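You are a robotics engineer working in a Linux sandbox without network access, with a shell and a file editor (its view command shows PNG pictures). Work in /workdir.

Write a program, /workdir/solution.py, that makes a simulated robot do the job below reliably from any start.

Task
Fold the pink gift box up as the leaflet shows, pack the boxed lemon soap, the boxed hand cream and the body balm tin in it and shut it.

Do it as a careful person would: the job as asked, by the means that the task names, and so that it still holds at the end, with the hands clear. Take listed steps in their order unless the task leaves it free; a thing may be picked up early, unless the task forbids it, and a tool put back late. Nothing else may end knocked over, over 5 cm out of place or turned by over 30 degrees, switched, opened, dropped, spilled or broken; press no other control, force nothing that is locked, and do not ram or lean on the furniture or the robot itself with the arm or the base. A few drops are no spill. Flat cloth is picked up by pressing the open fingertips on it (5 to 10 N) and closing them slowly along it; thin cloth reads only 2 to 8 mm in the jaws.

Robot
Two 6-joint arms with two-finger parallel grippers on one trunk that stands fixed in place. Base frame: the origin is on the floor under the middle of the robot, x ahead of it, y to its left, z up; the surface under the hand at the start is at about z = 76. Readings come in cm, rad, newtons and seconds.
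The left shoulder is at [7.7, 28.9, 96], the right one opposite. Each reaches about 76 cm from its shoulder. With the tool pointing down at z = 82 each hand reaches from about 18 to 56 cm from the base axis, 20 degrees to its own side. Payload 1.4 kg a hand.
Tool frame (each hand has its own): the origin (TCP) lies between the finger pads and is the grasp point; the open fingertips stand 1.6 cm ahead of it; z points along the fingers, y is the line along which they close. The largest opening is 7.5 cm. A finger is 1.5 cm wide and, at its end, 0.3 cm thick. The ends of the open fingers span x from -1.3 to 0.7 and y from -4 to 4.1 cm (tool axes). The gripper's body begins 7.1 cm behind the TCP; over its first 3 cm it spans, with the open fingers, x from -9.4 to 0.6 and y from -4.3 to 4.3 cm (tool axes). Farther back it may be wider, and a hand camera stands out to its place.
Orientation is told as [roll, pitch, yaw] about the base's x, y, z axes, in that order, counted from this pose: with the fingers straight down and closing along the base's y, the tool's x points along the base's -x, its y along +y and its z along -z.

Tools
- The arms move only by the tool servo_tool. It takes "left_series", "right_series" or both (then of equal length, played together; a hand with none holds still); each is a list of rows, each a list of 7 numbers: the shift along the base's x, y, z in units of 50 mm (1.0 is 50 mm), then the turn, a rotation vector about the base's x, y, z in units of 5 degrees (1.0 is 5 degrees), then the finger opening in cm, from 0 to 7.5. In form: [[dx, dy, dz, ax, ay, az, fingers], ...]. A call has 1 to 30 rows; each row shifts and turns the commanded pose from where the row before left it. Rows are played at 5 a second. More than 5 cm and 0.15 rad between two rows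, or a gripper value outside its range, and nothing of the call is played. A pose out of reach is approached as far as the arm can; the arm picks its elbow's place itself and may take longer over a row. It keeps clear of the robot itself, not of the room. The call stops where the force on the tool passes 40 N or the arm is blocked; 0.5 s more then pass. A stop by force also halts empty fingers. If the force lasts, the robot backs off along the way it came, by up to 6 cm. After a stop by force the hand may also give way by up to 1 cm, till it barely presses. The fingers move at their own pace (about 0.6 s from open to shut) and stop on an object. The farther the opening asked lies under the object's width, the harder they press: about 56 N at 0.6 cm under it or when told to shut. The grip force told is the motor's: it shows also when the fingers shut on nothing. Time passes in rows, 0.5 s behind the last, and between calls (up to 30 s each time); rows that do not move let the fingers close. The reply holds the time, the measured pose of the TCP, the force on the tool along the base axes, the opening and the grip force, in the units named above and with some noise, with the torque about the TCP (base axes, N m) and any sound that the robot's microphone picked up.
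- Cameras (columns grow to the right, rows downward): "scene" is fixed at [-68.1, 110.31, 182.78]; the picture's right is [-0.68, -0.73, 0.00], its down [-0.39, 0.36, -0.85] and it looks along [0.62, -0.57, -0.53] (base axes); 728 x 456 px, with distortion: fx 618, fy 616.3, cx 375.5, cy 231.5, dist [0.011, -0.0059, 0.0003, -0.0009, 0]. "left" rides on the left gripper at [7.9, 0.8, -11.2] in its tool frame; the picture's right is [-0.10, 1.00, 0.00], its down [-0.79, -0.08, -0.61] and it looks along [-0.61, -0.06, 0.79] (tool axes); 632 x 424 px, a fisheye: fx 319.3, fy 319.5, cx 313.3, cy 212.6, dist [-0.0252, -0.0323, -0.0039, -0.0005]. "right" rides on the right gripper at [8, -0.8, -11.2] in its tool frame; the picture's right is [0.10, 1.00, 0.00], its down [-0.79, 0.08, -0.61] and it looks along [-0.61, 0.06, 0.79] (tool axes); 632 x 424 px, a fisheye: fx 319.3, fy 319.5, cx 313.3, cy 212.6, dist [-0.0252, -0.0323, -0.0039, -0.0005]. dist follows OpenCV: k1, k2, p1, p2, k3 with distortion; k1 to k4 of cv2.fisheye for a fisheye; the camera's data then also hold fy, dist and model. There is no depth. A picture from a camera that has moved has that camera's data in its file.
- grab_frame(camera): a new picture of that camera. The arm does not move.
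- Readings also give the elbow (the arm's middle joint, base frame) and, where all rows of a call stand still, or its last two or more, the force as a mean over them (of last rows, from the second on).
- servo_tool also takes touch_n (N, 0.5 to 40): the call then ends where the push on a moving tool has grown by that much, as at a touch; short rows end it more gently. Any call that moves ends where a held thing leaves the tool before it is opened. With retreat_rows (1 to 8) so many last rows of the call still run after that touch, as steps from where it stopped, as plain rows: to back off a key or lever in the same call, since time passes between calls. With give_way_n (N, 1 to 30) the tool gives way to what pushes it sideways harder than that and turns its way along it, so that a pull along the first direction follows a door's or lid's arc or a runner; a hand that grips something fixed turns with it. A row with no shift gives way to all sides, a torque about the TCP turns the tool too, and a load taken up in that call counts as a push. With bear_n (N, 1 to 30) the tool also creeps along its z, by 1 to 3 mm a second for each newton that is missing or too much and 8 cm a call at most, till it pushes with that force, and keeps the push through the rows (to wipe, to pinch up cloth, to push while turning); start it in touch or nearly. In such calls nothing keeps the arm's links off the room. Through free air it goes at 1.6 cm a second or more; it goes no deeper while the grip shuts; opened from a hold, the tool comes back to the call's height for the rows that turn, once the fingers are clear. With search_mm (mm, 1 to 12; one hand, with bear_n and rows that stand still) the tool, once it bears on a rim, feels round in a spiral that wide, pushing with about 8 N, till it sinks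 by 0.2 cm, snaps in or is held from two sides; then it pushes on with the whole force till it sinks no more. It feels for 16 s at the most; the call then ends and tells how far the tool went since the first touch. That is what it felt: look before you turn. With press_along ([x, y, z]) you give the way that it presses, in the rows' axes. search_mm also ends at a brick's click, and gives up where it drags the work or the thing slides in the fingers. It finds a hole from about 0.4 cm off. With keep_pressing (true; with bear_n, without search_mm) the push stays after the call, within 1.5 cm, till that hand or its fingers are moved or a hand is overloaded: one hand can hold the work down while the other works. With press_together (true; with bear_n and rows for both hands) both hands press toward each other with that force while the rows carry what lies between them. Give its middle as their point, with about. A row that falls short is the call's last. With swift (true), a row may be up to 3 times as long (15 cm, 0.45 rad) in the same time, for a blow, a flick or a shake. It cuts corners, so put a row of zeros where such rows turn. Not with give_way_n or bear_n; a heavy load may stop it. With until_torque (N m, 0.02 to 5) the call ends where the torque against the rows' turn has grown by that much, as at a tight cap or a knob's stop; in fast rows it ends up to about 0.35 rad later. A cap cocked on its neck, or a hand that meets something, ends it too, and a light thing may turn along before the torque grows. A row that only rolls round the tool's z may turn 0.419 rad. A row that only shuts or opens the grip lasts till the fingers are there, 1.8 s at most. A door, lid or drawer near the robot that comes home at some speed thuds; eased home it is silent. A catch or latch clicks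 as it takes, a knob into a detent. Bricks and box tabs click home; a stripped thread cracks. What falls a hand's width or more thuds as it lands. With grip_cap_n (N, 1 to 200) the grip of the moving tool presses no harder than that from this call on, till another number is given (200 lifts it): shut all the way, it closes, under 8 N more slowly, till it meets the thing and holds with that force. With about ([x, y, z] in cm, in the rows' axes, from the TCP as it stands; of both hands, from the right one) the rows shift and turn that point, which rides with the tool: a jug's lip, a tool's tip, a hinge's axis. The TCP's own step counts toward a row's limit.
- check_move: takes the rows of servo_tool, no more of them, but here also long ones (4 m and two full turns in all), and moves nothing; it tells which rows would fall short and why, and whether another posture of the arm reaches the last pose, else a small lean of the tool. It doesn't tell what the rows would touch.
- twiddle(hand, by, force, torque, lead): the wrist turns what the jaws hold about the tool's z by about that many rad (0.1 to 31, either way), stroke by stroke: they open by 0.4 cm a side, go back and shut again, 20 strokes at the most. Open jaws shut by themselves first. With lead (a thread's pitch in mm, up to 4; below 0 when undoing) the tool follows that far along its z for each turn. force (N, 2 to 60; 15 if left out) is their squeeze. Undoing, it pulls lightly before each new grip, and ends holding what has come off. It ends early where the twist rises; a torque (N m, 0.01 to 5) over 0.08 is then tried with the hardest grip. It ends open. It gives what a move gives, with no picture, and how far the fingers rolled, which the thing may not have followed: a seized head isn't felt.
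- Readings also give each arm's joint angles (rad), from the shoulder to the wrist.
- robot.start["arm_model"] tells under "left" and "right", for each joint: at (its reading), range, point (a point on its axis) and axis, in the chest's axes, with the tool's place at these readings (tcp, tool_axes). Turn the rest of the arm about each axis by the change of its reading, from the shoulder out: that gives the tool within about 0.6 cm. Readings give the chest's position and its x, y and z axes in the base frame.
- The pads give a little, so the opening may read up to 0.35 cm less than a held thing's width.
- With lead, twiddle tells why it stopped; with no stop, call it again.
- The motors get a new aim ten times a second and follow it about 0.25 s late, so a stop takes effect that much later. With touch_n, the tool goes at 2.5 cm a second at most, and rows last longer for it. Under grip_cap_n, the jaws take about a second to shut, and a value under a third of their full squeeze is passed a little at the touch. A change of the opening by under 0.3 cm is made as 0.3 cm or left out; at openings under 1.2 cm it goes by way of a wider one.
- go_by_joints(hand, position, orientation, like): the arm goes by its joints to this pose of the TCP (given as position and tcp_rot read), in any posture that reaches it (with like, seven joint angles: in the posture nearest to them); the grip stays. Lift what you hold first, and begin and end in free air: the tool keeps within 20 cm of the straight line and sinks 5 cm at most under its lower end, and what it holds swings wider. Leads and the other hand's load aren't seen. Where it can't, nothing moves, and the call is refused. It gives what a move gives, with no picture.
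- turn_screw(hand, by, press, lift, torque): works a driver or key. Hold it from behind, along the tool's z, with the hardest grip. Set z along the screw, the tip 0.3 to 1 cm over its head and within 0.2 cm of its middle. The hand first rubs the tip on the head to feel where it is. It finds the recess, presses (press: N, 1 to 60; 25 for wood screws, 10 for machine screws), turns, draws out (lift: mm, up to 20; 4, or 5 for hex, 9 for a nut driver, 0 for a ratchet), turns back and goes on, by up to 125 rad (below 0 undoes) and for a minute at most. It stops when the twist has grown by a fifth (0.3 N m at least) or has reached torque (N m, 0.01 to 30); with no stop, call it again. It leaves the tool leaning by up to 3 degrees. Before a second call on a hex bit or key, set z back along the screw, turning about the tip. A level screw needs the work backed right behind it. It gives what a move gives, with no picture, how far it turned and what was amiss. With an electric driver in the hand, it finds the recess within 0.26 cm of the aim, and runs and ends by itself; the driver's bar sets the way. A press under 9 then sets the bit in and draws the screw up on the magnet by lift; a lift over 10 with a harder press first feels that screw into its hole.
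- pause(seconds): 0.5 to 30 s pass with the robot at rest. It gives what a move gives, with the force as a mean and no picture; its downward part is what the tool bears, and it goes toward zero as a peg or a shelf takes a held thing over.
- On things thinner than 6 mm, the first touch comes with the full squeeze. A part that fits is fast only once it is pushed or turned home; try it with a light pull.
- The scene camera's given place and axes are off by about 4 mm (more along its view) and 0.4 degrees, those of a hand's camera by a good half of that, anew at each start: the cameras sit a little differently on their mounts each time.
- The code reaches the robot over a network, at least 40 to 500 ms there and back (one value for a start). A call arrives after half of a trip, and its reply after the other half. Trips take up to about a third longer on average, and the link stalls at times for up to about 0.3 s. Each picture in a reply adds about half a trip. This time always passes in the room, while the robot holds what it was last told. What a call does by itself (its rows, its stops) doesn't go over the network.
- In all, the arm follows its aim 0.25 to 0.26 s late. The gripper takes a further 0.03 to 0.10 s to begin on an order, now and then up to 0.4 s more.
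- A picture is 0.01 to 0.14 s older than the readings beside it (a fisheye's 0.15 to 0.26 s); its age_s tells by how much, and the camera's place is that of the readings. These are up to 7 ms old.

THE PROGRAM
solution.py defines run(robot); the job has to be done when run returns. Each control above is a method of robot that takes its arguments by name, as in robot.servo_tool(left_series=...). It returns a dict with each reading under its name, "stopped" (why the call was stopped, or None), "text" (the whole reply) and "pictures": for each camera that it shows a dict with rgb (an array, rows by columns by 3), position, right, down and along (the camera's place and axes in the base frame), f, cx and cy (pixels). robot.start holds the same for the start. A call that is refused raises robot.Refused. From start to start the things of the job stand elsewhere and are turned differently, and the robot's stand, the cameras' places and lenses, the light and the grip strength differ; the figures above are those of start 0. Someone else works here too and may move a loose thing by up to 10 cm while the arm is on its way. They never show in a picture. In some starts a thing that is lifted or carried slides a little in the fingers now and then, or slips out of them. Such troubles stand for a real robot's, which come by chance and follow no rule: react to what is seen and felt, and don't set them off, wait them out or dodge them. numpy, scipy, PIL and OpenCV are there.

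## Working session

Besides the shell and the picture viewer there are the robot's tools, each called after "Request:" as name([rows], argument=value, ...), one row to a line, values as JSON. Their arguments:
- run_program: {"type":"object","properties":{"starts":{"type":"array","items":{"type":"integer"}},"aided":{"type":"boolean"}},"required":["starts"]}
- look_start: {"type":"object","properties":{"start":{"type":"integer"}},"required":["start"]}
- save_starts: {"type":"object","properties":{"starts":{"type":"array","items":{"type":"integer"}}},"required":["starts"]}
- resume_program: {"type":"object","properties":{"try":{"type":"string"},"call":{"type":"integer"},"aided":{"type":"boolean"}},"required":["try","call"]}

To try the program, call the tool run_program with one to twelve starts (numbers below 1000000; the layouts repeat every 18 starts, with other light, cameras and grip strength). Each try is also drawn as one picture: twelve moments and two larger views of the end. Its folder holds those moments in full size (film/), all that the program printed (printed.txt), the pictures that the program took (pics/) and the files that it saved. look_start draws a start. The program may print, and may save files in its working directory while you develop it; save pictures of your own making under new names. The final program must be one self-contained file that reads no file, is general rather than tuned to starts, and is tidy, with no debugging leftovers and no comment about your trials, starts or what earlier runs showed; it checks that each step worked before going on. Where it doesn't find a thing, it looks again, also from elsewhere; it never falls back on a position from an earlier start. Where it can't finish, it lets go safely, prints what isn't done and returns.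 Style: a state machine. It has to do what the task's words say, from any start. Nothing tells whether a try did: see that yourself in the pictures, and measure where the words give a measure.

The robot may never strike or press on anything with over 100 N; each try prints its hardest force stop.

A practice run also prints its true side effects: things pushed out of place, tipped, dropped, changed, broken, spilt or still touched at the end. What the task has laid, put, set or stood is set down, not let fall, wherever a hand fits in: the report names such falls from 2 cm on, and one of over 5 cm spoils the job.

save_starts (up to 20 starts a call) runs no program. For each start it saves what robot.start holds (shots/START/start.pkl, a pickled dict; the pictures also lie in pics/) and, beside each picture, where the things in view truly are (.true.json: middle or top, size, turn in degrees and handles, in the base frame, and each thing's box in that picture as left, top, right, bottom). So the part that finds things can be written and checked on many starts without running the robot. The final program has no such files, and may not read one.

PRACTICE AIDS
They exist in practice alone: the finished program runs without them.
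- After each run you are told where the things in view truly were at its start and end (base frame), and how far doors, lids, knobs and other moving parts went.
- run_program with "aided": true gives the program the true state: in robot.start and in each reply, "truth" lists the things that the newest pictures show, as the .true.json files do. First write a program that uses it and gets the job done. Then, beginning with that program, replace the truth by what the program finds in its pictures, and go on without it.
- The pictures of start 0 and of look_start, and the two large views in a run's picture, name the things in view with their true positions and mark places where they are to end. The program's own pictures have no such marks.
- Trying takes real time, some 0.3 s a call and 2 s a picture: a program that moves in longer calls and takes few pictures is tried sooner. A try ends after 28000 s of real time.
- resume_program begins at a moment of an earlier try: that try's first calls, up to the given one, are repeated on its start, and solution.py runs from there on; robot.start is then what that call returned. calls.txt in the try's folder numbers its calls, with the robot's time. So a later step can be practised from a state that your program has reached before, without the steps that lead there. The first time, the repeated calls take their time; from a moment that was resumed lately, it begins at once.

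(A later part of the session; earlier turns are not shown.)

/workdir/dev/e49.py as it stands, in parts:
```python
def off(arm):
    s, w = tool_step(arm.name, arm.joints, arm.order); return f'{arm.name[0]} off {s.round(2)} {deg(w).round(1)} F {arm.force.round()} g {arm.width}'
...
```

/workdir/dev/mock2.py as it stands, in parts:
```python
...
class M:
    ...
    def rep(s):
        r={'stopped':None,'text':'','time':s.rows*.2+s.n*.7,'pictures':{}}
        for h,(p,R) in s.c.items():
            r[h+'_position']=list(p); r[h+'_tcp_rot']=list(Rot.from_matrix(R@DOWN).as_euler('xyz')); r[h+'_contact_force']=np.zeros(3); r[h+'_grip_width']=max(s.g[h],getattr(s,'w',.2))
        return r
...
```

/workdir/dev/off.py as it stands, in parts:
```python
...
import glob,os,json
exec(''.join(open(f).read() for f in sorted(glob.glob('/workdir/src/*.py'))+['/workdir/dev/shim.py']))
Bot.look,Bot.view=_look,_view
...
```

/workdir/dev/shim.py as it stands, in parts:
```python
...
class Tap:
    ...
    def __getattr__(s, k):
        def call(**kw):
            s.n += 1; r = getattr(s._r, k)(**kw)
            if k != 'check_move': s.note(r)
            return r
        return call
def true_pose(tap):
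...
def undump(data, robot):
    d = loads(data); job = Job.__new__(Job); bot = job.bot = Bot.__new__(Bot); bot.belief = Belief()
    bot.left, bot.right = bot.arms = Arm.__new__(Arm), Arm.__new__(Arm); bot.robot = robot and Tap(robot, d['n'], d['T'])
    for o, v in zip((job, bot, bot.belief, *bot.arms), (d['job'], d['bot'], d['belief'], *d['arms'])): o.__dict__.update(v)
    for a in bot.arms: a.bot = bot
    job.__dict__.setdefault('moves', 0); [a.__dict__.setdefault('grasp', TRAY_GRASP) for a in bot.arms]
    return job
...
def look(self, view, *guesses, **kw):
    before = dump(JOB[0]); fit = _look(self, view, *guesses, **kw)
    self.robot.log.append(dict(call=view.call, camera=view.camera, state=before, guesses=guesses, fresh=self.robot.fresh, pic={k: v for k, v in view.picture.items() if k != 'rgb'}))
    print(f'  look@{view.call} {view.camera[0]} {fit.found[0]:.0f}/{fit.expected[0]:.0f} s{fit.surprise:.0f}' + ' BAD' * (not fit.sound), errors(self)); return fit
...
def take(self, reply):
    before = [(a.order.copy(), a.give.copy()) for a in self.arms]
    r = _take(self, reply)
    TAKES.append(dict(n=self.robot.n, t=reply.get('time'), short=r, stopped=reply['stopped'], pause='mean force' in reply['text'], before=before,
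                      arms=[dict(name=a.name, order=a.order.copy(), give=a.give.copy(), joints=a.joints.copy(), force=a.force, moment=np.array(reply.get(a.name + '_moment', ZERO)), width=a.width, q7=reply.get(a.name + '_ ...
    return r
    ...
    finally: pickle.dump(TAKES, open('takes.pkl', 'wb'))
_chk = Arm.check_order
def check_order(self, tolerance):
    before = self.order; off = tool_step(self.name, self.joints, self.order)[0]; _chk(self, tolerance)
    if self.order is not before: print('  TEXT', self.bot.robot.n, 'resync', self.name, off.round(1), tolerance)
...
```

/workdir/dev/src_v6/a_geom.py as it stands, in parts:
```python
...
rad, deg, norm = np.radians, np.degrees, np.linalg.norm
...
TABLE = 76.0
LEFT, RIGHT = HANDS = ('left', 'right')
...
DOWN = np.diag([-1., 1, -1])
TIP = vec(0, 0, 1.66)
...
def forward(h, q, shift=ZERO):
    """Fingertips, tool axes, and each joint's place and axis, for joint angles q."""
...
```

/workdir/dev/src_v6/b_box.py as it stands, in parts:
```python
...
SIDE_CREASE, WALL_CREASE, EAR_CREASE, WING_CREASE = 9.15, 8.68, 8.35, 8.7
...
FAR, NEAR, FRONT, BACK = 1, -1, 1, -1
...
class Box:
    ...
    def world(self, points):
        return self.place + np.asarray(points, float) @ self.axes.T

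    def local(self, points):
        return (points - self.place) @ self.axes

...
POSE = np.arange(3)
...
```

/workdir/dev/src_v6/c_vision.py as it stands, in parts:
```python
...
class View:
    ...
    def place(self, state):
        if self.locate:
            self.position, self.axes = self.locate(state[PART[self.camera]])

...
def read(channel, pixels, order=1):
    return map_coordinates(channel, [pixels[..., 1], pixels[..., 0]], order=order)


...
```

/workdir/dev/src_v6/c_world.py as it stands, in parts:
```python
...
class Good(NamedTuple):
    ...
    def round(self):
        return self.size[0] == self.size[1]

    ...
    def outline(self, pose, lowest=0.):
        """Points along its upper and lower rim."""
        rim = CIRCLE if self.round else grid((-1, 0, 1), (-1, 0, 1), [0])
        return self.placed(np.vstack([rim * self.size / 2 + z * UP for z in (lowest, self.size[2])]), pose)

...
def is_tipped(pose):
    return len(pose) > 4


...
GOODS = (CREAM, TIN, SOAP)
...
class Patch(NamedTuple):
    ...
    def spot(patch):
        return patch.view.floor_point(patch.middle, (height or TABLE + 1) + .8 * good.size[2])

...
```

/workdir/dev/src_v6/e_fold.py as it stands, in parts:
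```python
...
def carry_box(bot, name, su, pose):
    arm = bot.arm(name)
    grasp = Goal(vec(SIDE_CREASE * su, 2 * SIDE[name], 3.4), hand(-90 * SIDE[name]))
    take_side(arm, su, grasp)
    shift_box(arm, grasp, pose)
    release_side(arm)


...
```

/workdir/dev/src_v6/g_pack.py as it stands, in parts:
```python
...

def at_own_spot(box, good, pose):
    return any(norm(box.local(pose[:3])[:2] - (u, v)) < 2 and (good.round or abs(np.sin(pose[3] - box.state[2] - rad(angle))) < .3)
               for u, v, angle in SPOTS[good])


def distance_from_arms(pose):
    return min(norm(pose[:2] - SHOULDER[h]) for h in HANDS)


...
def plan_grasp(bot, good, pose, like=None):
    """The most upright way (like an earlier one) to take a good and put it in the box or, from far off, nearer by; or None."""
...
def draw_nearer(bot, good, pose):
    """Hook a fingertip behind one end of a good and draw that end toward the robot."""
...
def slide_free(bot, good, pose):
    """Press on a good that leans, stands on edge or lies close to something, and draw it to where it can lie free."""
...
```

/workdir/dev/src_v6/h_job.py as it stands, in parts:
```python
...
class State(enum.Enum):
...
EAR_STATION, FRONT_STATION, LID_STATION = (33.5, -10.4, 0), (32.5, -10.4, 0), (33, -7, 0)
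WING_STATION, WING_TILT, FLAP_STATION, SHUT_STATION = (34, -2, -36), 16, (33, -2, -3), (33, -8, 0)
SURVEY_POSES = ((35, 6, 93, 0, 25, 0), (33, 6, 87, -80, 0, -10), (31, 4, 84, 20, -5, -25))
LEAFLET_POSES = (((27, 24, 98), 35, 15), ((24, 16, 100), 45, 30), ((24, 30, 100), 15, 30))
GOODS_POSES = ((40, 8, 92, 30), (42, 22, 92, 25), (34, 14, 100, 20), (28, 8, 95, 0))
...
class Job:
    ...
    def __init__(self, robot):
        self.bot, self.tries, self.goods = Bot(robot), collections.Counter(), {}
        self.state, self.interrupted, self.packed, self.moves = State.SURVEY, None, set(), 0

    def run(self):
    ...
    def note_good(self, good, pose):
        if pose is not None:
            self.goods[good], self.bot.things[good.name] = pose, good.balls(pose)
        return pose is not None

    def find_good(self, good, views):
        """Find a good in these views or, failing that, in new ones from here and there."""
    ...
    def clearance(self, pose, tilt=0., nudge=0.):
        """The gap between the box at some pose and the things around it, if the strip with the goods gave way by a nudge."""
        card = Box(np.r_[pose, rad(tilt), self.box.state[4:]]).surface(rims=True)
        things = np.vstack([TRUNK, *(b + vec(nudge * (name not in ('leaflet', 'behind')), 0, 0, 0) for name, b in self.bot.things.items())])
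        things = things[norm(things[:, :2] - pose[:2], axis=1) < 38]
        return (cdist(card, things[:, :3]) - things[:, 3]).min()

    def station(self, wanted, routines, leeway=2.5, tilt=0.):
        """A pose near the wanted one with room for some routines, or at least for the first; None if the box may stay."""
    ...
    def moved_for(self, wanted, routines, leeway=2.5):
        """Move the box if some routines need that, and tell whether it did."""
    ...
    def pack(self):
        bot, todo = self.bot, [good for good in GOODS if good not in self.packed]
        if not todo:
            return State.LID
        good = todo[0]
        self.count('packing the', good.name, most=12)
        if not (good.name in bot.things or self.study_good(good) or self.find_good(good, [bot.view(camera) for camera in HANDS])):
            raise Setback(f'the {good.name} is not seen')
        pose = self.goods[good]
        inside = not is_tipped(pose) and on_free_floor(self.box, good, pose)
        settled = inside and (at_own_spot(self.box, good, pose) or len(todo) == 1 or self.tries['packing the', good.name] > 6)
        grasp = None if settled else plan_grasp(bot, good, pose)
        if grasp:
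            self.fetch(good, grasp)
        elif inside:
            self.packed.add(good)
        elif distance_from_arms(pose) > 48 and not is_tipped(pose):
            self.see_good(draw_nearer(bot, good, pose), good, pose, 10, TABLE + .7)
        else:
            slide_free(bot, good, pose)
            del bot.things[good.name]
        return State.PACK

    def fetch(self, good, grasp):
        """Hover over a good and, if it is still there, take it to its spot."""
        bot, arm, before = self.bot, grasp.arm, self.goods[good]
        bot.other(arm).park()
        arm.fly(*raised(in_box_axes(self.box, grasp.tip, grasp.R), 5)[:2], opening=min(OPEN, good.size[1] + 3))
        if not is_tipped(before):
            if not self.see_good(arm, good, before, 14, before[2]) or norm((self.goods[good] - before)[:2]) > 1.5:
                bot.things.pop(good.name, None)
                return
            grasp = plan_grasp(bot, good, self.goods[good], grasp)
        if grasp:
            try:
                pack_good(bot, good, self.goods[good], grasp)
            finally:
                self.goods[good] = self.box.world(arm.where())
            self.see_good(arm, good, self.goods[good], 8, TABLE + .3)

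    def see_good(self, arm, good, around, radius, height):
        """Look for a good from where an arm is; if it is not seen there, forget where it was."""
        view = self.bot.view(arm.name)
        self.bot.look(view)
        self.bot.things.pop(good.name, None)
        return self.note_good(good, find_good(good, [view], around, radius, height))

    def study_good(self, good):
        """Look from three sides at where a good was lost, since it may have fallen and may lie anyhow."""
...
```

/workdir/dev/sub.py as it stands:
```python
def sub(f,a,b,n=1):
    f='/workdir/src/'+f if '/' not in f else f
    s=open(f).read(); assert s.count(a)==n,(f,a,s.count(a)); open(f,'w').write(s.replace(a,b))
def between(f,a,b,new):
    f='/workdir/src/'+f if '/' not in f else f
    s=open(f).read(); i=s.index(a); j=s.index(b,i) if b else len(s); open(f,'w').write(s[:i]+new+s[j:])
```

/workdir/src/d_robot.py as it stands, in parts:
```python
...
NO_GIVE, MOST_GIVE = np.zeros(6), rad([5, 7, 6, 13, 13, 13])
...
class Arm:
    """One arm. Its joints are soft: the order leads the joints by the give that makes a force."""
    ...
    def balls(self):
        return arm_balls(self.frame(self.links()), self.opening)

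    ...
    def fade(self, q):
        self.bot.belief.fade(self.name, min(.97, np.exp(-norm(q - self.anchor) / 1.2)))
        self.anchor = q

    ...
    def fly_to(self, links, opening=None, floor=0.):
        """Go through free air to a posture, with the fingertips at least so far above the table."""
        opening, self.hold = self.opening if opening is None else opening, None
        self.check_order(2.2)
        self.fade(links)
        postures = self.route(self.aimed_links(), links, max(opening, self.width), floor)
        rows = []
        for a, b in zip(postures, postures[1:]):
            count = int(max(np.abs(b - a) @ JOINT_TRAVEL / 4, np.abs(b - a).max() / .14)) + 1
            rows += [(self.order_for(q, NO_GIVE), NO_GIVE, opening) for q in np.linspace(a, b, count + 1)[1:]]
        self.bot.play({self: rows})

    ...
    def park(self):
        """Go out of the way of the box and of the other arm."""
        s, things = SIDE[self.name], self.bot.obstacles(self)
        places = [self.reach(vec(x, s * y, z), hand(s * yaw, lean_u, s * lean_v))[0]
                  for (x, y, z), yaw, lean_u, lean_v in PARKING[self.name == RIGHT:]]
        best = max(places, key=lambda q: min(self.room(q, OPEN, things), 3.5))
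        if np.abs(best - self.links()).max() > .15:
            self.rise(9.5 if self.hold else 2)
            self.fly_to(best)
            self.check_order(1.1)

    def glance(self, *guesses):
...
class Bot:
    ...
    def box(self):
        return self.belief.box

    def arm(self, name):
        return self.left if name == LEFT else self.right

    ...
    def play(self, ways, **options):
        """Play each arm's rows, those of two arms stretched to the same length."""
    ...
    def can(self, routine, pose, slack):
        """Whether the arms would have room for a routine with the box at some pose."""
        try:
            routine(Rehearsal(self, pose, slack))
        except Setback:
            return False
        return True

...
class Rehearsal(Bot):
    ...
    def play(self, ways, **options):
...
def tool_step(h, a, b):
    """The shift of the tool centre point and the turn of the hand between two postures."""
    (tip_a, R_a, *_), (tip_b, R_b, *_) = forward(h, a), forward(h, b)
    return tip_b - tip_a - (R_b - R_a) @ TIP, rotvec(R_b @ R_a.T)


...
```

Request:
resume_program(try="107_start107", call=553)

```text
start 107: the program ran to its end; ended at 1082 s after 30 calls; force stops 0; side effects: none; picture: runs/109_start107/film.png
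truly, at the start (base frame, cm): pink gift box middle [38.4, -7.7, 76.1], turned -173.0 degrees; boxed lemon soap middle [59.6, -1.6, 78.3], turned -79.0 degrees; pink gift box inside top [38.4, -7.8, 76.3], turned -173.0 degrees; boxed hand cream middle [61.8, -15.4, 78.3], turned -79.0 degrees; body balm tin middle [63.9, -27.7, 78.2], turned -81.0 degrees; pink gift box right lid wing middle [30.4, -31.0, 76.1], turned to 0.0 degrees (shut 90.0, open 0.0); pink gift box right back ear middle [28.1, -20.1, 76.1], turned to 0.0 degrees (shut 90.0, open 0.0); pink gift box lid middle [40.9, -29.4, 76.1], turned to 0.0 degrees (shut 90.0, open 0.0); pink gift box back wall middle [39.7, -18.8, 76.1], turned to -0.0 degrees (shut 90.0, open 0.0); pink gift box right front ear middle [25.5, 2.2, 76.1], turned to -0.0 degrees (shut 90.0, open 0.0); pink gift box wall top middle [36.7, 6.4, 76.1], turned to -0.0 degrees (shut 90.0, open 0.0); pink gift box inner wall middle [36.4, 9.2, 76.1], turned to -0.0 degrees (shut 90.0, open 0.0); pink gift box front wall middle [37.1, 3.5, 76.1], turned to -0.0 degrees (shut 90.0, open 0.0); pink gift box lid flap middle [42.1, -39.6, 76.1], turned to 0.0 degrees (shut 90.0, open 0.0); pink gift box right side middle [26.7, -9.0, 76.1], turned to 0.0 degrees (shut 90.0, open 0.0); pink gift box left lid wing middle [51.6, -28.5, 76.1], turned to 0.0 degrees (shut 90.0, open 0.0)
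truly, at the end (base frame, cm): pink gift box middle [32.7, -1.0, 76.1], turned 177.0 degrees; boxed lemon soap middle [59.6, -1.6, 78.3], turned -79.0 degrees; pink gift box inside top [32.7, -1.2, 76.3], turned 177.0 degrees; boxed hand cream middle [37.7, -1.4, 77.6], turned -92.0 degrees; body balm tin middle [30.1, 1.7, 77.5], turned 94.0 degrees; pink gift box lid flap middle [31.5, -27.2, 90.6], turned to 53.3 degrees (shut 90.0, open 0.0); pink gift box lid middle [31.8, -20.5, 83.8], turned to -0.7 degrees (shut 90.0, open 0.0); pink gift box wall top middle [33.1, 7.3, 81.3], turned to 82.1 degrees (shut 90.0, open 0.0); pink gift box right front ear middle [27.0, 7.6, 78.7], turned to 89.6 degrees (shut 90.0, open 0.0); pink gift box left lid wing middle [40.6, -20.0, 85.6], turned to 89.3 degrees (shut 90.0, open 0.0); pink gift box right lid wing middle [23.1, -19.2, 85.6], turned to 88.3 degrees (shut 90.0, open 0.0); pink gift box front wall middle [33.1, 7.7, 78.7], turned to 89.5 degrees (shut 90.0, open 0.0); pink gift box inner wall middle [33.1, 7.0, 78.8], turned to 97.1 degrees (shut 90.0, open 0.0); pink gift box left front ear middle [39.4, 7.0, 78.8], turned to 89.6 degrees (shut 90.0, open 0.0); pink gift box right side middle [23.6, -0.6, 78.7], turned to 90.9 degrees (shut 90.0, open 0.0); pink gift box back wall middle [32.2, -11.7, 77.6], turned to 35.6 degrees (shut 90.0, open 0.0)
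truly, parts that move: pink gift box right lid wing turns from 90 (shut) to 0 (open) degrees: 0 at the start, 0 to 88.3 on the way, 88.3 at the end; pink gift box right back ear turns from 90 (shut) to 0 (open) degrees: 0 at the start, 0 to 87.3 on the way, 87.3 at the end; pink gift box lid turns from 90 (shut) to 0 (open) degrees: 0 at the start, -0.7 to 0 on the way, -0.7 at the end; pink gift box back wall turns from 90 (shut) to 0 (open) degrees: -0 at the start, -0 to 35.6 on the way, 35.6 at the end; pink gift box right front ear turns from 90 (shut) to 0 (open) degrees: -0 at the start, -0 to 89.6 on the way, 89.6 at the end; pink gift box wall top turns from 90 (shut) to 0 (open) degrees: -0 at the start, -0 to 82.1 on the way, 82.1 at the end; pink gift box inner wall turns from 90 (shut) to 0 (open) degrees: -0 at the start, -0 to 97.1 on the way, 97.1 at the end; pink gift box front wall turns from 90 (shut) to 0 (open) degrees: -0 at the start, -0 to 89.5 on the way, 89.5 at the end
```

```bash
cd /workdir; cat runs/109_start107/log.txt | cut -c1-420
```

```text
  TEXT 554 resync right [-0.4 -0.2 -1.1] 1.1
l off [-0.19  0.13 -0.63] [-0.9  0.4  0.5] F [ 0.  0. -1.] g 4.0 r off [0. 0. 0.] [0. 0. 0.] F [-1.  0.  0.] g 6.2
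l off [-0.39  0.39 -1.84] [0.1 1.4 0.1] F [1. 0. 9.] g 0.0 r off [0.04 0.05 0.02] [-0.1 -0.1  0.1] F [ 0. -1.  0.] g 6.2
sync 0.7999999999999545 time: 1031.3 | left_position: [33.32, 14.77, 77.59] | left_tcp_rot: [0.012, -0.031, 0.01] | left_contact_force: [0.0, 0.0, 8.5] | left_moment: [0.0, 0.05, 0.0] | left_grip_width: 0.0 | left_gripper_force: 45.1 | left_joint angles: [0.459, 0.55, 0.0, 1.99, 0.579, 1.597, 0.468] | left_elbow: [20.19, 23.0, 118.5] | righ
    l off [-0.39  0.39 -1.84] [0.1 1.4 0.1] F [0. 0. 8.] g 0.0 r off [-0.01 -0.02  0.01] [-0.1  0.  -0. ] F [ 0.  1. -1.] g 6.2
l off [-0.39  0.39 -1.84] [0.1 1.4 0.1] F [1. 1. 9.] g 0.0 r off [-0.01 -0.02  0.01] [-0.1  0.  -0. ] F [ 0. -1.  1.] g 6.2
l off [-0.42  0.4  -1.92] [0.2 1.4 0.1] F [-0. -0.  8.] g 0.0 r off [-0.01 -0.02  0.01] [-0.1  0.  -0. ] F [-0. -0.  0.] g 6.2
l off [-0.34  0.26 -0.82] [-1.3  1.1  0.4] F [ 2. -0.  1.] g 0.0 r off [-0.01 -0.02  0.01] [-0.1  0.  -0. ] F [-0. -1.  0.] g 6.2
l off [-0.32  0.24 -0.81] [-1.3  1.1  0.4] F [ 1. -1.  0.] g 0.0 r off [-0.21  0.24 -0.33] [0.1 0.2 0.1] F [-3. -4. -1.] g 6.2
0 0 t 1051.8 age 0.191 cam [53.71  5.82 96.77] soap [60.34 -1.4  77.04  1.75] [59.6, -1.6, 78.3] q [ 26.  65.  36.  60.  94. 108.] [-0.2  1.1 -1.2  1.  -0.4  0.2]
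0 1 t 1051.8 age 0.185 cam [53.72  5.8  96.81] soap [60.17 -1.46 77.01  1.75] [59.6, -1.6, 78.3] q [ 26.  65.  36.  60.  94. 108.] [-0.2  1.1 -1.2  1.  -0.4  0.2]
0 2 t 1053.2 age 0.167 cam [53.72  5.8  96.81] soap [60.17 -1.46 77.    1.75] [59.6, -1.6, 78.3] q [ 26.  65.  36.  60.  94. 108.] [-0.1  1.  -1.3  1.  -0.3  0.2]
1 0 t 1066.0 age 0.17 cam [53.42  5.86 96.78] soap [60.4  -1.53 77.07  1.75] [59.6, -1.6, 78.3] q [ 26.  65.  36.  60.  93. 108.] [-0.2  1.3 -2.   0.9  0.4  0. ]
1 1 t 1066.0 age 0.165 cam [53.49  5.89 96.95] soap [60.49 -1.48 77.11  1.75] [59.6, -1.6, 78.3] q [ 26.  65.  36.  60.  93. 108.] [-0.2  1.3 -2.   0.9  0.4  0. ]
1 2 t 1067.3 age 0.18 cam [53.52  5.9  97.02] soap [60.17 -1.5  77.02  1.76] [59.6, -1.6, 78.3] q [ 26.  64.  36.  60.  93. 108.] [-0.2  1.4 -1.8  1.   0.4  0. ]
l off [-0.22  0.19 -0.77] [-1.5  1.   0.3] F [ 0. -1. -0.] g 0.0 r off [-0.31  0.11 -0.43] [0.5 1.1 0.1] F [-0.  1.  1.] g 7.48
sync 0.7000000000000455 time: 1081.2 | left_position: [24.19, 20.49, 98.29] | left_tcp_rot: [0.011, -0.028, 0.049] | left_contact_force: [-0.1, -0.2, 0.3] | left_moment: [0.03, 0.02, -0.03] | left_grip_width: 0.0 | left_gripper_force: 44.6 | left_joint angles: [0.405, -0.126, 0.0, 1.927, 1.319, 1.592, 0.454] | left_elbow: [4.77, 30.51, 12
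    l off [-0.22  0.19 -0.77] [-1.5  1.   0.3] F [-0. -0.  0.] g 0.0 r off [-0.15  0.08 -0.27] [0.5 0.8 0.2] F [ 0. -0.  1.] g 7.48
sync 0.7999999999999545 time: 1082.0 | left_position: [24.02, 20.67, 97.66] | left_tcp_rot: [-0.007, -0.008, 0.059] | left_contact_force: [0.5, 0.0, 1.0] | left_moment: [-0.03, -0.01, 0.02] | left_grip_width: 0.0 | left_gripper_force: 44.7 | left_joint angles: [0.384, -0.126, 0.0, 1.955, 1.302, 1.569, 0.442] | left_elbow: [4.77, 30.51, 12
    l off [-0.05  0.01 -0.14] [-0.4 -0.1 -0.3] F [0. 0. 1.] g 0.0 r off [-0.15  0.08 -0.27] [0.5 0.8 0.2] F [-1. -0.  0.] g 7.48
END PACK calls 583 sim 1082 real 37 fw90? wt82? iw97? bw36? f53? Fs89? Ffe90? Fbe86? Fw89? Ns91? Nfe90? Nbe87? Nw88?
```

```bash
cd /workdir; sed -n 1,86p src/e_fold.py; sed -n 1,22p src/a_geom.py; cat dev/sub.py dev/mockall.sh; cat dev/mock.py | head -80
```

```text
# ---------------------------------------------------------------- holding and moving the box

def finger_toward(R, toward, opening):
    """The inner face of that finger of a hand which lies toward some direction."""
    return np.sign(R[:, 1] @ toward) * opening / 2 * V


def pinch(arm, what):
    arm.grip(SHUT)
    if not arm.holds_card():
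        raise Setback(f'the fingers missed the {what}')


def hold_down(arm, u, v, force, R=None):
    """Pin the box to the table with the shut fingertips."""
    if arm.hold != (u, v):
        R = hand(-90 * SIDE[arm.name], 0, -35 * SIDE[arm.name]) if R is None else R
        if arm.bot.other(arm).hold != 'side':
            arm.bot.other(arm).park()
        arm.rise(9.5 if arm.hold else 0)
        arm.hover(vec(u, v, 10), R, opening=SHUT)
        arm.move(Goal(vec(u, v, 2.5), R), speed=2.5)
        arm.move(Goal(vec(u, v, .5), R), Goal(vec(u, v, .3), R, -force * UP), speed=.6)
        arm.hold = u, v


def drag_blank(bot, name, u, travel):
    """Slide the flat blank under two pressed fingertips, which slip on it for part of their way."""
    arm, R, travel = bot.arm(name), hand(0, 5), travel @ bot.box.axes
    start = vec(u, -5 - .3 * travel[1], .27)
    bot.other(arm).park()
    arm.hover(start + 6 * UP, R, opening=7.)
    arm.follow(Goal(start + UP, R), speed=2, repeats=1)
    arm.move(Goal(start, R, -10 * UP), speed=.5)
    force = 4.5 * unit(travel) - 10 * UP
    arm.move(Goal(start, R, force), Goal(start + travel, R, force), speed=1)
    arm.move(Goal(arm.where(), R), Goal(start + travel + 6 * UP, R), speed=2)
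    bot.belief.state[:2] += .6 * (bot.box.axes @ travel)[:2]
    bot.belief.loosen(.5 + .2 * norm(travel), 5)
    arm.glance()


def take_side(arm, su, grasp):
    arm.bot.other(arm).park()
    arm.rise(9.5 if arm.hold else 0)
    arm.hover(grasp.at + 6 * UP, grasp.R, opening=4.5)
    arm.follow(grasp, speed=2, tolerance=.3, repeats=2)
    pinch(arm, side_name(su))
    arm.hold, arm.grasp = 'side', grasp


def shift_box(arm, grasp, pose, tilt=0.):
    """Take the box, held by a side, to a pose."""
    belief, goal = arm.bot.belief, Goal(tilted(tilt, grasp.at), rx(-rad(tilt)) @ grasp.R)
    arm.move(goal)
    belief.state[POSE] = pose
    belief.expect('base', tilt, 2 if tilt else .2)
    arm.move(goal)
    arm.follow(goal, speed=1.5, repeats=1)
    belief.loosen(.7, 3)


def release_side(arm):
    at, R = arm.pose()
    arm.move(Goal(at, R))
    arm.grip(4.)
    arm.rise(9.5)
    arm.bot.belief.loosen(.5, 2)
    arm.glance()


def side_arm(bot, su):
    return bot.right if su == FAR else bot.left


def carry_box(bot, name, su, pose):
    arm = bot.arm(name)
    grasp = Goal(vec(SIDE_CREASE * su, 2 * SIDE[name], 3.4), hand(-90 * SIDE[name]))
    take_side(arm, su, grasp)
    shift_box(arm, grasp, pose)
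    release_side(arm)


# ---------------------------------------------------------------- the sides and their ears
"""Fold the pink gift box as its leaflet shows, pack the three toiletries and shut the lid.

Lengths are in cm. The box's own axes are u (away from the robot), v (to the box's front)
and z (up from the table). A hand's place is the point between its fingertips.
"""
import collections
import copy
import enum
import functools
import itertools
import re
from typing import NamedTuple

import cv2
import numpy as np
from scipy.ndimage import map_coordinates
from scipy.optimize import least_squares
from scipy.spatial.distance import cdist
from scipy.spatial.transform import Rotation

rad, deg, norm = np.radians, np.degrees, np.linalg.norm
U, V, UP = np.eye(3)
def sub(f,a,b,n=1):
    f='/workdir/src/'+f if '/' not in f else f
    s=open(f).read(); assert s.count(a)==n,(f,a,s.count(a)); open(f,'w').write(s.replace(a,b))
def between(f,a,b,new):
    f='/workdir/src/'+f if '/' not in f else f
    s=open(f).read(); i=s.index(a); j=s.index(b,i) if b else len(s); open(f,'w').write(s[:i]+new+s[j:])
#!/bin/bash
cd /workdir/dev; echo ${@:-$(seq 0 17)} | tr ' ' '\n' | xargs -P 2 -n 1 python3 mock2.py
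"""dry run of a resumed experiment: perfect arm, checks row limits and reach"""
import sys,runpy,pickle,base64,os,numpy as np
from scipy.spatial.transform import Rotation as Rot
os.chdir('/tmp'); G=runpy.run_path('/workdir/solution.py'); G=G['run'].__globals__
rv=G['rv']; rad=G['rad']; cv2=G['cv2']; exec(open('/workdir/dev/geo.py').read())
class M:
    class Refused(Exception): pass
    def __init__(s):
        d=pickle.loads(base64.b64decode(G['BLOB'])); s.c=dict(d['cmd']); s.g=dict(d['g']); s.n=0; s.start=s.rep()
    def rep(s):
        r={'stopped':None,'text':'time','time':0,'truth':[],'pictures':{}}
        for h,(p,R) in s.c.items():
            r[h+'_position']=list(p); r[h+'_tcp_rot']=list(Rot.from_matrix(R@G['R_DOWN']).as_euler('xyz')); r[h+'_contact_force']=np.zeros(3); r[h+'_grip_width']=s.g[h]; r[h+'_gripper_force']=0; r[h+'_moment']=np.zeros(3)
            r[h+'_joint angles']=list(np.insert(G['ik'](h,p,R)[0],2,0))
        return r
    def servo_tool(s,**k):
        s.n+=1
        for h in ('left','right'):
            for row in k.get(h+'_series',[]):
                row=np.array(row); assert np.linalg.norm(row[:3])<=1.0001 and np.linalg.norm(row[3:6])*5<=8.6,row
                p,R=s.c[h]; s.c[h]=(p+5*row[:3],Rot.from_rotvec(np.radians(5*row[3:6])).as_matrix()@R); s.g[h]=row[6]
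                q,m=G['ik'](h,*s.c[h])
                if m<0.005: print('!!MOCK reach',s.n,h,s.c[h][0],np.degrees(q),m,file=sys.stderr)
        B=sys._getframe(1).f_locals.get('s')
        try:
            g=hands_gap(*[(*B.aim(h),B.g[h]) for h in ('left','right')])
            if g[0]<.6: print('!!MOCK hands',s.n,g,file=sys.stderr)
        except AttributeError: pass
        return s.rep()
    def check_move(s,**k): return {'text':'ok'}
    def pause(s,seconds): return s.rep()
    def grab_frame(s,camera): return {'pictures':{camera:None},'truth':[]}
m=M(); so=sys.stdout; sys.stdout=open('/tmp/mock.out','w')
try: G['run'](m)
finally: sys.stdout.flush(); sys.stdout=so; os.system('grep REACH /tmp/mock.out | head -5')
print('mock ok',m.n,'calls')
```

```bash
cd /workdir/dev; cat mock2.py | head -70; for d in ../runs/*/; do f=$d/log.txt; [ -f $f ] && grep -H "## PACK" $f | head -1 | awk '{split($1,a,"/"); print a[3], $3}'; done | awk '{split($1,a,"_start"); if (a[1]+0>=82) printf "%s(%d):%s ", $1, a[2]%18, $2}'
```

```text
"""kinematic dry run with rendered-free looks: perfect arm, the belief is taken as true"""
import sys,runpy,pickle,os,numpy as np,json,glob
from scipy.spatial.transform import Rotation as Rot
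os.makedirs('/tmp/mock',exist_ok=True); os.chdir('/tmp/mock'); G=runpy.run_path('/workdir/solution.py')['run'].__globals__
globals().update({k:v for k,v in G.items() if not k.startswith('__')})
class M:
    class Refused(Exception): pass
    def __init__(s,n):
        s.start=st=pickle.load(open(f'/workdir/shots/{n}/start.pkl','rb')); s.n=0; s.rows=0
        s.c={h:(np.array(st[h+'_position']),Rot.from_euler('xyz',st[h+'_tcp_rot']).as_matrix()@DOWN) for h in HANDS}; s.g={h:7.5 for h in HANDS}
        if G['BLOB']:
            j=undump(base64.b64decode(G['BLOB'][0]),None)
            for a in j.bot.arms: p,R,*_=forward(a.name,a.order); s.c[a.name]=p-R@TIP,R; s.g[a.name]=a.opening
        s.c0={h:(np.array(st[h+'_position']),Rot.from_euler('xyz',st[h+'_tcp_rot']).as_matrix()@DOWN) for h in HANDS}
    def rep(s):
        r={'stopped':None,'text':'','time':s.rows*.2+s.n*.7,'pictures':{}}
        for h,(p,R) in s.c.items():
            r[h+'_position']=list(p); r[h+'_tcp_rot']=list(Rot.from_matrix(R@DOWN).as_euler('xyz')); r[h+'_contact_force']=np.zeros(3); r[h+'_grip_width']=max(s.g[h],getattr(s,'w',.2))
        return r
    def servo_tool(s,**k):
        s.n+=1; s.rows+=max(len(k.get(h+'_series',[])) for h in HANDS)
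        for h in HANDS:
            assert len(k.get(h+'_series',[]))<=30
            for row in k.get(h+'_series',[]):
                row=np.array(row); assert norm(row[:3])<=1 and norm(row[3:6])*5<=8.59 and 0<=row[6]<=7.5,row
                p,R=s.c[h]; s.c[h]=(p+5*row[:3],turn(rad(5*row[3:6]))@R); s.g[h]=row[6]
        return s.rep()
    def check_move(s,**k): return {'text':'ok'}
    def pause(s,seconds): s.rows+=seconds*5; return s.rep()
    def grab_frame(s,camera):
        pic=dict(s.start['pictures'][camera]); pic['mock']=True
        if camera!=SCENE:
            (p0,R0),(p,R)=s.c0[camera],s.c[camera]; T=R@R0.T; pic['position']=p+T@(pic['position']-p0)
            for k in ('right','down','along'): pic[k]=T@pic[k]
        return {'pictures':{camera:pic}}
real=G['_look']
def fake(self,view,*g,**kw):
    if not view.picture.get('mock'): return real(self,view,*g,**kw)
    f=Fit.__new__(Fit); b=self.belief; e=Edges(view,b.box); f.found=f.expected=e.carried.sum(0); f.sound=len(e.point)>=20; f.surprise=0; f.share=1
    if f.sound: J=e.slopes(view,b.state); b.cov=np.linalg.inv(np.linalg.inv(b.cov)+J.T@J/EDGE_NOISE**2)
    return f
G['MOCK']=True; G['_look']=fake; G['fit_seat']=lambda p,s:(np.zeros(6),np.eye(6)*1e-6)
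if os.path.exists('/workdir/dev/mock_extra.py'): exec(open('/workdir/dev/mock_extra.py').read())
for n in map(int,sys.argv[1:]):
    so=sys.stdout; sys.stdout=open(f'/tmp/mock/out{n}','w'); e='ok'
    try: G['run'](M(n))
    except Exception as x:
        import traceback; tb=traceback.extract_tb(x.__traceback__); e=repr(x)+' '+' > '.join(f'{t.name}:{t.lineno}' for t in tb[2:])
    sys.stdout.close(); sys.stdout=so; print(n,e,os.popen(f"grep -E '!!|END|Stopped|Setback|While' /tmp/mock/out{n} | cut -c1-150 | head -8").read().strip())
082_start54(0):@420 082_start56(2):@451 082_start57(3):@424 082_start59(5):@410 082_start60(6):@421 082_start62(8):@413 083_start65(11):@461 083_start67(13):@419 083_start68(14):@399 083_start69(15):@467 083_start70(16):@456 083_start71(17):@416 088_start70(16):@484 089_start70(16):@483 090_start71(17):@436 091_start69(15):@531 092_start67(13):@487 093_start68(14):@419 094_start65(11):@508 095_start73(1):@578 095_start76(4):@413 095_start79(7):@424 095_start81(9):@549 095_start82(10):@404 095_start84(12):@410 106_start85(13):@455 106_start86(14):@399 106_start88(16):@457 107_start100(10):@496 107_start105(15):@444 107_start107(17):@513 107_start90(0):@461 
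```

```bash
cd /workdir/dev; export OMP_NUM_THREADS=1; cat > /tmp/t.py <<'E'
exec(open('/workdir/dev/off.py').read())
import sys
S='082_start54:420 095_start73:578 082_start56:451 082_start57:424 095_start76:413 082_start59:410 082_start60:421 095_start79:424 082_start62:413 095_start81:549 095_start82:404 083_start65:461 095_start84:410 106_start85:455 106_start86:399 107_start105:444 106_start88:457 107_start107:513'.split()
for k,s in list(enumerate(S))[int(sys.argv[1])::2]:
    r,c=s.split(':'); job=undump(open(f'/workdir/runs/{r}/m{c}.pkl','rb').read(),None); bot=job.bot; here=job.box.state[POSE].copy()
    def ways():
        out=[]
        for g in GOODS:
            G=plan_grasp(bot,g,job.goods[g]); out.append('-' if G is None else G.arm.name[0]+str(G.spot.at[:2].round(0))+'%.0f'%deg(np.arccos(-G.R[2,2])))
        return out
    a=ways(); job.moves=0
    rt=[lambda b: carry_box(b,LEFT,NEAR,b.box.state[POSE])]
    pose=job.station((29,15,-5),rt,4)
    ok=[(h,su) for h in HANDS for su in (NEAR,FAR) if bot.can(lambda b: carry_box(b,h,su,pose),here,.6)]
    bot.belief.state[POSE]=pose
    print(k,(here*[1,1,57.3]).round(),(pose*[1,1,57.3]).round(),ok,'clear %.1f'%job.clearance(pose),a,'->',ways(),flush=True)
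E
python3 /tmp/t.py 0 > /tmp/o0 2>&1 & python3 /tmp/t.py 1 > /tmp/o1 2>&1; wait; sort -n /tmp/o0 /tmp/o1 | sed "s/'//g"
```

```text
0 [33. -1. -3.] [32. 15. -5.] [(left, -1), (left, 1), (right, -1)] clear 2.7 [-, -, -] -> [-, -, -]
1 [33. -3. -3.] [32. 13. -5.] [(left, -1), (right, -1)] clear 1.1 [r[5. 0.]0, r[-3.  4.]0, l[-2. -4.]0] -> [r[5. 0.]15, r[-3.  4.]15, l[-2. -4.]0]
2 [33. -2. -3.] [32. 15. -5.] [(left, -1), (right, -1)] clear 4.4 [r[5. 0.]13, l[-3.  4.]20, r[-3. -3.]3] -> [r[ 16. -24.]16, l[-3.  4.]20, r[-2. -4.]3]
3 [33. -2. -3.] [32. 15. -5.] [(left, -1), (left, 1), (right, -1)] clear 4.4 [r[5. 0.]6, r[-3.  4.]0, l[-2. -4.]0] -> [l[5. 0.]16, r[-3.  4.]20, l[-2. -4.]0]
4 [33. -2. -3.] [32. 15. -5.] [(left, -1), (left, 1), (right, -1)] clear 4.4 [r[ 16. -24.]10, l[-3.  4.]20, r[-3. -3.]0] -> [r[ 16. -20.]10, l[-3.  4.]20, r[-2. -4.]0]
5 [33. -2. -2.] [32. 11. -5.] [(left, -1), (right, -1)] clear 1.9 [r[5. 0.]0, r[-3.  4.]0, l[-2. -4.]18] -> [r[5. 0.]20, r[-3.  4.]15, l[-2. -4.]18]
6 [34. -2. -2.] [ 33.  11. -10.] [(left, -1), (right, -1)] clear 0.9 [r[5. 0.]9, r[-3.  4.]0, l[-2. -4.]19] -> [r[5. 0.]22, r[-3.  4.]15, l[-3. -3.]18]
7 [33. -2. -2.] [32. 15. -5.] [(left, -1), (left, 1), (right, -1)] clear 4.5 [l[5. 0.]8, r[-3.  4.]25, l[-2. -4.]0] -> [l[5. 0.]8, r[-3.  4.]25, l[-2. -4.]0]
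8 [33. -2. -2.] [32. 15. -5.] [(left, -1), (left, 1), (right, -1)] clear 4.5 [l[5. 0.]22, r[-3.  4.]25, l[-2. -4.]18] -> [l[5. 0.]22, r[-3.  4.]25, l[-2. -4.]18]
9 [33. -2. -3.] [32. 15. -5.] [(left, -1), (right, -1)] clear 2.4 [l[5. 0.]0, l[-3.  4.]0, r[-3. -3.]0] -> [l[5. 0.]0, l[-3.  4.]0, r[-2. -4.]0]
10 [32. -2. -3.] [32. 15. -5.] [(left, -1), (left, 1), (right, -1)] clear 4.5 [l[18. 20.]23, r[-3.  4.]30, l[-2. -4.]12] -> [l[18.  4.]23, r[-3.  4.]30, l[-2. -4.]12]
11 [33. -2. -2.] [32.  7. -5.] [(left, -1), (right, -1), (right, 1)] clear 2.8 [r[5. 0.]0, r[-3.  4.]0, l[-3. -3.]30] -> [r[5. 0.]5, r[-3.  4.]10, l[-3. -3.]30]
12 [33. -2. -3.] [32. 11. -5.] [(left, -1), (left, 1), (right, -1)] clear 2.5 [r[5. 0.]0, r[-3.  4.]0, r[-3. -3.]6] -> [r[5. 0.]15, r[-3.  4.]10, r[-2. -4.]6]
13 [33. -2. -3.] [32. 15. -5.] [(left, -1), (right, -1)] clear 3.6 [r[5. 0.]26, r[-3.  4.]0, l[-2. -4.]3] -> [r[5. 0.]26, r[-3.  4.]20, l[-2. -4.]3]
14 [33. -2. -3.] [32. 15. -5.] [(left, -1), (right, -1)] clear 3.5 [r[5. 0.]22, r[-3.  4.]25, l[-2. -4.]15] -> [r[5. 0.]30, r[-3.  4.]25, l[-2. -4.]15]
15 [34. -5. -5.] [32. 15. -5.] [(left, -1), (right, -1)] clear 4.4 [l[5. 0.]28, r[-3.  4.]5, l[-2. -4.]6] -> [l[5. 0.]13, r[-3.  4.]20, l[-2. -4.]6]
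16 [33. -2. -3.] [32.  7. -5.] [(left, -1), (left, 1), (right, -1), (right, 1)] clear 1.1 [r[5. 0.]8, r[-3.  4.]5, l[-3. -3.]30] -> [r[5. 0.]10, r[-3.  4.]15, l[-3. -3.]30]
17 [33. -1. -2.] [32. 13. -5.] [(left, -1)] clear 1.3 [r[5. 0.]12, r[-3.  4.]20, r[-3. -3.]15] -> [r[5. 0.]19, r[-3.  4.]25, r[-3. -3.]15]
```

```bash
cd /workdir/dev; cat > /tmp/p.py <<'E'
exec(open('/workdir/dev/sub.py').read())
between('d_robot.py','    def check_order(self','        self.fade(links)\n','''    def renew_order(self):
        """Tell a free hand its ordered pose outright: rows only say steps, and the robot may have lost count of them."""
        robot, (tip, R, *_) = self.bot.robot, forward(self.name, self.order)
        angles = Rotation.from_matrix(R @ DOWN.T).as_euler('xyz')
        with contextlib.suppress(robot.Refused):
            self.bot.take(robot.go_by_joints(hand=self.name, position=(tip - R @ TIP).tolist(), orientation=angles.tolist(),
                                             like=np.insert(self.order, 2, 0).tolist()))

    def fly_to(self, links, opening=None, floor=0.):
        """Go through free air to a posture, with the fingertips at least so far above the table."""
        opening, self.hold = self.opening if opening is None else opening, None
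        if norm(self.force) < 6 and norm(tool_step(self.name, self.joints, self.order)[0]) > 2.2:
            self.order, self.give = self.joints, NO_GIVE
            self.renew_order()
''')
sub('d_robot.py','''q in np.linspace(a, b, count + 1)[1:]]
        self.bot.play({self: rows})''','''q in np.linspace(a, b, count + 1)[1:]]
        self.bot.play({self: rows + rows[-1:]})''')
sub('d_robot.py','            self.check_order(1.1)\n','            self.renew_order()\n')
sub('a_geom.py','import copy\n','import contextlib\nimport copy\n')
sub('g_pack.py','''def at_own_spot(''','''def under_lid(box, good, pose):
    u, v, _ = box.local(good.outline(pose)).T
    return not is_tipped(pose) and ((np.abs(u) < 12) & (-31 < v) & (v < -9)).any()


def at_own_spot(''')
sub('h_job.py','''(33, -2, -3), (33, -8, 0)
''','''(33, -2, -3), (33, -8, 0)
ASIDE_STATION = (32, 15, -5)
''')
sub('h_job.py','''        self.state, self.interrupted, self.packed, self.moves = State.SURVEY, None, set(), 0
''','''        self.state, self.interrupted, self.moves = State.SURVEY, None, 0
        self.known, self.packed = set(), set()
''')
sub('h_job.py','''        if pose is not None:
            self.goods[good], self.bot.things[good.name] = pose, good.balls(pose)
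        return pose is not None
''','''        """Note where a good has been seen; one that was not seen counts as lost, though the arms still avoid its place."""
        self.known.discard(good)
        if pose is not None:
            self.known.add(good)
            self.goods[good], self.bot.things[good.name] = pose, good.balls(pose)
        return good in self.known
''')
sub('h_job.py','''        if not (good.name in bot.things or self.study_good(good) or self.find_good(good, [bot.view(camera) for camera in HANDS])):
            raise Setback''','''        if not (good in self.known or self.study_good(good) or self.find_good(good, [bot.view(camera) for camera in HANDS])):
            if self.moved_aside():
                return State.PACK
            raise Setback''')
between('h_job.py','        elif distance_from_arms(pose) > 48','    def fetch(','''        elif not (under_lid(self.box, good, pose) and self.moved_aside()):
            self.shift_good(good, pose)
        return State.PACK

    def moved_aside(self):
        """Move the box, whose raised lid may cover a good, and tell whether it did. Goods in it are then looked for anew."""
        places = {good: self.box.local(pose[:3]) for good, pose in self.goods.items()}
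        inside = {good: at for good, at in places.items() if np.abs(at[:2]).max() < SIDE_CREASE}
        self.known, self.packed = self.known - set(inside), set()
        for good in inside:
            self.bot.things.pop(good.name, None)
        moved = self.moved_for(ASIDE_STATION, [lambda bot: carry_box(bot, LEFT, NEAR, bot.box.state[POSE])], 4)
        self.goods.update({good: self.box.world(at) for good, at in inside.items()})
        return moved

    def shift_good(self, good, pose):
        """Slide a good that no hand can take to where one can."""
        self.known.discard(good)
        if distance_from_arms(pose) > 48 and not is_tipped(pose):
            self.see_good(draw_nearer(self.bot, good, pose), good, pose, 10, TABLE + .7)
        else:
            slide_free(self.bot, good, pose)

''')
sub('h_job.py','''                bot.things.pop(good.name, None)
                return
''','''                self.known.discard(good)
                return
''')
sub('h_job.py','''        if grasp:
            try:
''','''        if grasp:
            self.known.discard(good)
            try:
''')
sub('h_job.py','''        """Look for a good from where an arm is; if it is not seen there, forget where it was."""
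        view = self.bot.view(arm.name)
        self.bot.look(view)
        self.bot.things.pop(good.name, None)
''','''        """Look for a good from where an arm is."""
        view = self.bot.view(arm.name)
        self.bot.look(view)
''')
S='/workdir/dev/shim.py'
between(S,'_chk = Arm.check_order',None,'''_renew = Arm.renew_order
def renew_order(self):
    a = tool_step(self.name, self.joints, self.order)[0]; q = self.joints.copy(); _renew(self); b = tool_step(self.name, self.joints, self.order)[0]
    if not a.any() or norm(a) > 1.1 or norm(b) > .8 or np.abs(q - self.joints).max() > .1: print('  TEXT', self.bot.robot.n, 'resync', self.name, a.round(1), b.round(1))
Arm.renew_order = renew_order
''')
sub(S,"job.__dict__.setdefault('moves', 0);","job.__dict__.setdefault('moves', 0); job.__dict__.setdefault('known', {g for g in GOODS if g.name in bot.things});")
sub(S,"""            s.n += 1; r = getattr(s._r, k)(**kw)
""","""            s.n += 1
            try: r = getattr(s._r, k)(**kw)
            except s.Refused as e: print('  TEXT', s.n, 'REFUSED', k, str(e)[:200]); raise
""")
sub('/workdir/dev/mock2.py',"    def check_move(","""    def go_by_joints(s,hand,position,orientation,like): s.n+=1; assert norm(s.c[hand][0]-position)<.3,(s.c[hand][0],position); return s.rep()
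    def check_move(""")
E
python3 /tmp/p.py; ./build.sh 107_start90:461
```

```text
built
```

Request:
resume_program(try="107_start90", call=461, aided=true)

```text
start 90: the program ran to its end; ended at 1426 s after 285 calls; force stops 0; side effects: none; picture: runs/110_start90/film.png
truly, at the start (base frame, cm): pink gift box middle [43.7, -10.3, 76.1], turned 151.0 degrees; boxed lemon soap middle [68.1, -18.4, 78.3], turned 91.0 degrees; pink gift box inside top [43.7, -10.4, 76.3], turned 151.0 degrees; boxed hand cream middle [68.4, -4.4, 78.3], turned 91.0 degrees; body balm tin middle [68.7, 8.0, 78.2], turned 89.0 degrees; pink gift box lid middle [33.0, -29.4, 76.1], turned to -0.0 degrees (shut 90.0, open 0.0); pink gift box back wall middle [38.2, -20.0, 76.1], turned to -0.0 degrees (shut 90.0, open 0.0); pink gift box right front ear middle [39.1, 5.3, 76.1], turned to -0.0 degrees (shut 90.0, open 0.0); pink gift box left lid wing middle [42.1, -34.9, 76.1], turned to 0.0 degrees (shut 90.0, open 0.0); pink gift box right lid wing middle [23.5, -24.4, 76.1], turned to 0.0 degrees (shut 90.0, open 0.0); pink gift box left back ear middle [48.4, -25.7, 76.1], turned to 0.0 degrees (shut 90.0, open 0.0); pink gift box right back ear middle [28.1, -14.2, 76.1], turned to 0.0 degrees (shut 90.0, open 0.0); pink gift box right side middle [33.5, -4.5, 76.1], turned to 0.0 degrees (shut 90.0, open 0.0); pink gift box lid flap middle [27.9, -38.3, 76.1], turned to 0.0 degrees (shut 90.0, open 0.0); pink gift box front wall middle [49.3, -0.5, 76.1], turned to -0.0 degrees (shut 90.0, open 0.0); pink gift box wall top middle [50.7, 2.0, 76.1], turned to -0.0 degrees (shut 90.0, open 0.0)
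truly, at the end (base frame, cm): pink gift box middle [32.8, -6.4, 76.1], turned -178.0 degrees; pink gift box wall top middle [32.5, 1.9, 81.3], turned to 79.5 degrees (shut 90.0, open 0.0); pink gift box right front ear middle [26.3, 1.7, 78.7], turned to 89.6 degrees (shut 90.0, open 0.0); pink gift box front wall middle [32.5, 2.3, 78.7], turned to 89.5 degrees (shut 90.0, open 0.0); pink gift box inner wall middle [32.5, 1.6, 78.9], turned to 99.6 degrees (shut 90.0, open 0.0); pink gift box back wall middle [33.2, -15.1, 78.7], turned to 89.8 degrees (shut 90.0, open 0.0); pink gift box right back ear middle [26.9, -15.0, 78.7], turned to 89.6 degrees (shut 90.0, open 0.0); pink gift box right side middle [23.7, -6.8, 78.7], turned to 90.1 degrees (shut 90.0, open 0.0); pink gift box right lid wing middle [24.2, -7.0, 79.0], turned to 90.1 degrees (shut 90.0, open 0.0); pink gift box lid middle [32.9, -6.9, 81.0], turned to 91.9 degrees (shut 90.0, open 0.0); pink gift box left side middle [42.0, -6.0, 78.7], turned to 89.4 degrees (shut 90.0, open 0.0); gift box leaflet middle [48.7, 46.3, 89.3], turned -72.0 degrees
truly, parts that move: pink gift box lid turns from 90 (shut) to 0 (open) degrees: -0 at the start, -1.7 to 91.9 on the way, 91.9 at the end; pink gift box back wall turns from 90 (shut) to 0 (open) degrees: -0 at the start, -2 to 90.5 on the way, 89.8 at the end; pink gift box right front ear turns from 90 (shut) to 0 (open) degrees: -0 at the start, -29.1 to 151.6 on the way, 89.6 at the end; pink gift box left lid wing turns from 90 (shut) to 0 (open) degrees: 0 at the start, -0.2 to 155.4 on the way, 90.1 at the end; pink gift box right lid wing turns from 90 (shut) to 0 (open) degrees: 0 at the start, 0 to 154 on the way, 90.1 at the end; pink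 gift box left back ear turns from 90 (shut) to 0 (open) degrees: 0 at the start, -10.4 to 150.2 on the way, 89.6 at the end; pink gift box right back ear turns from 90 (shut) to 0 (open) degrees: 0 at the start, -29 to 150.1 on the way, 89.6 at the end; pink gift box right side turns from 90 (shut) to 0 (open) degrees: 0 at the start, 0 to 147.2 on the way, 90.1 at the end
```

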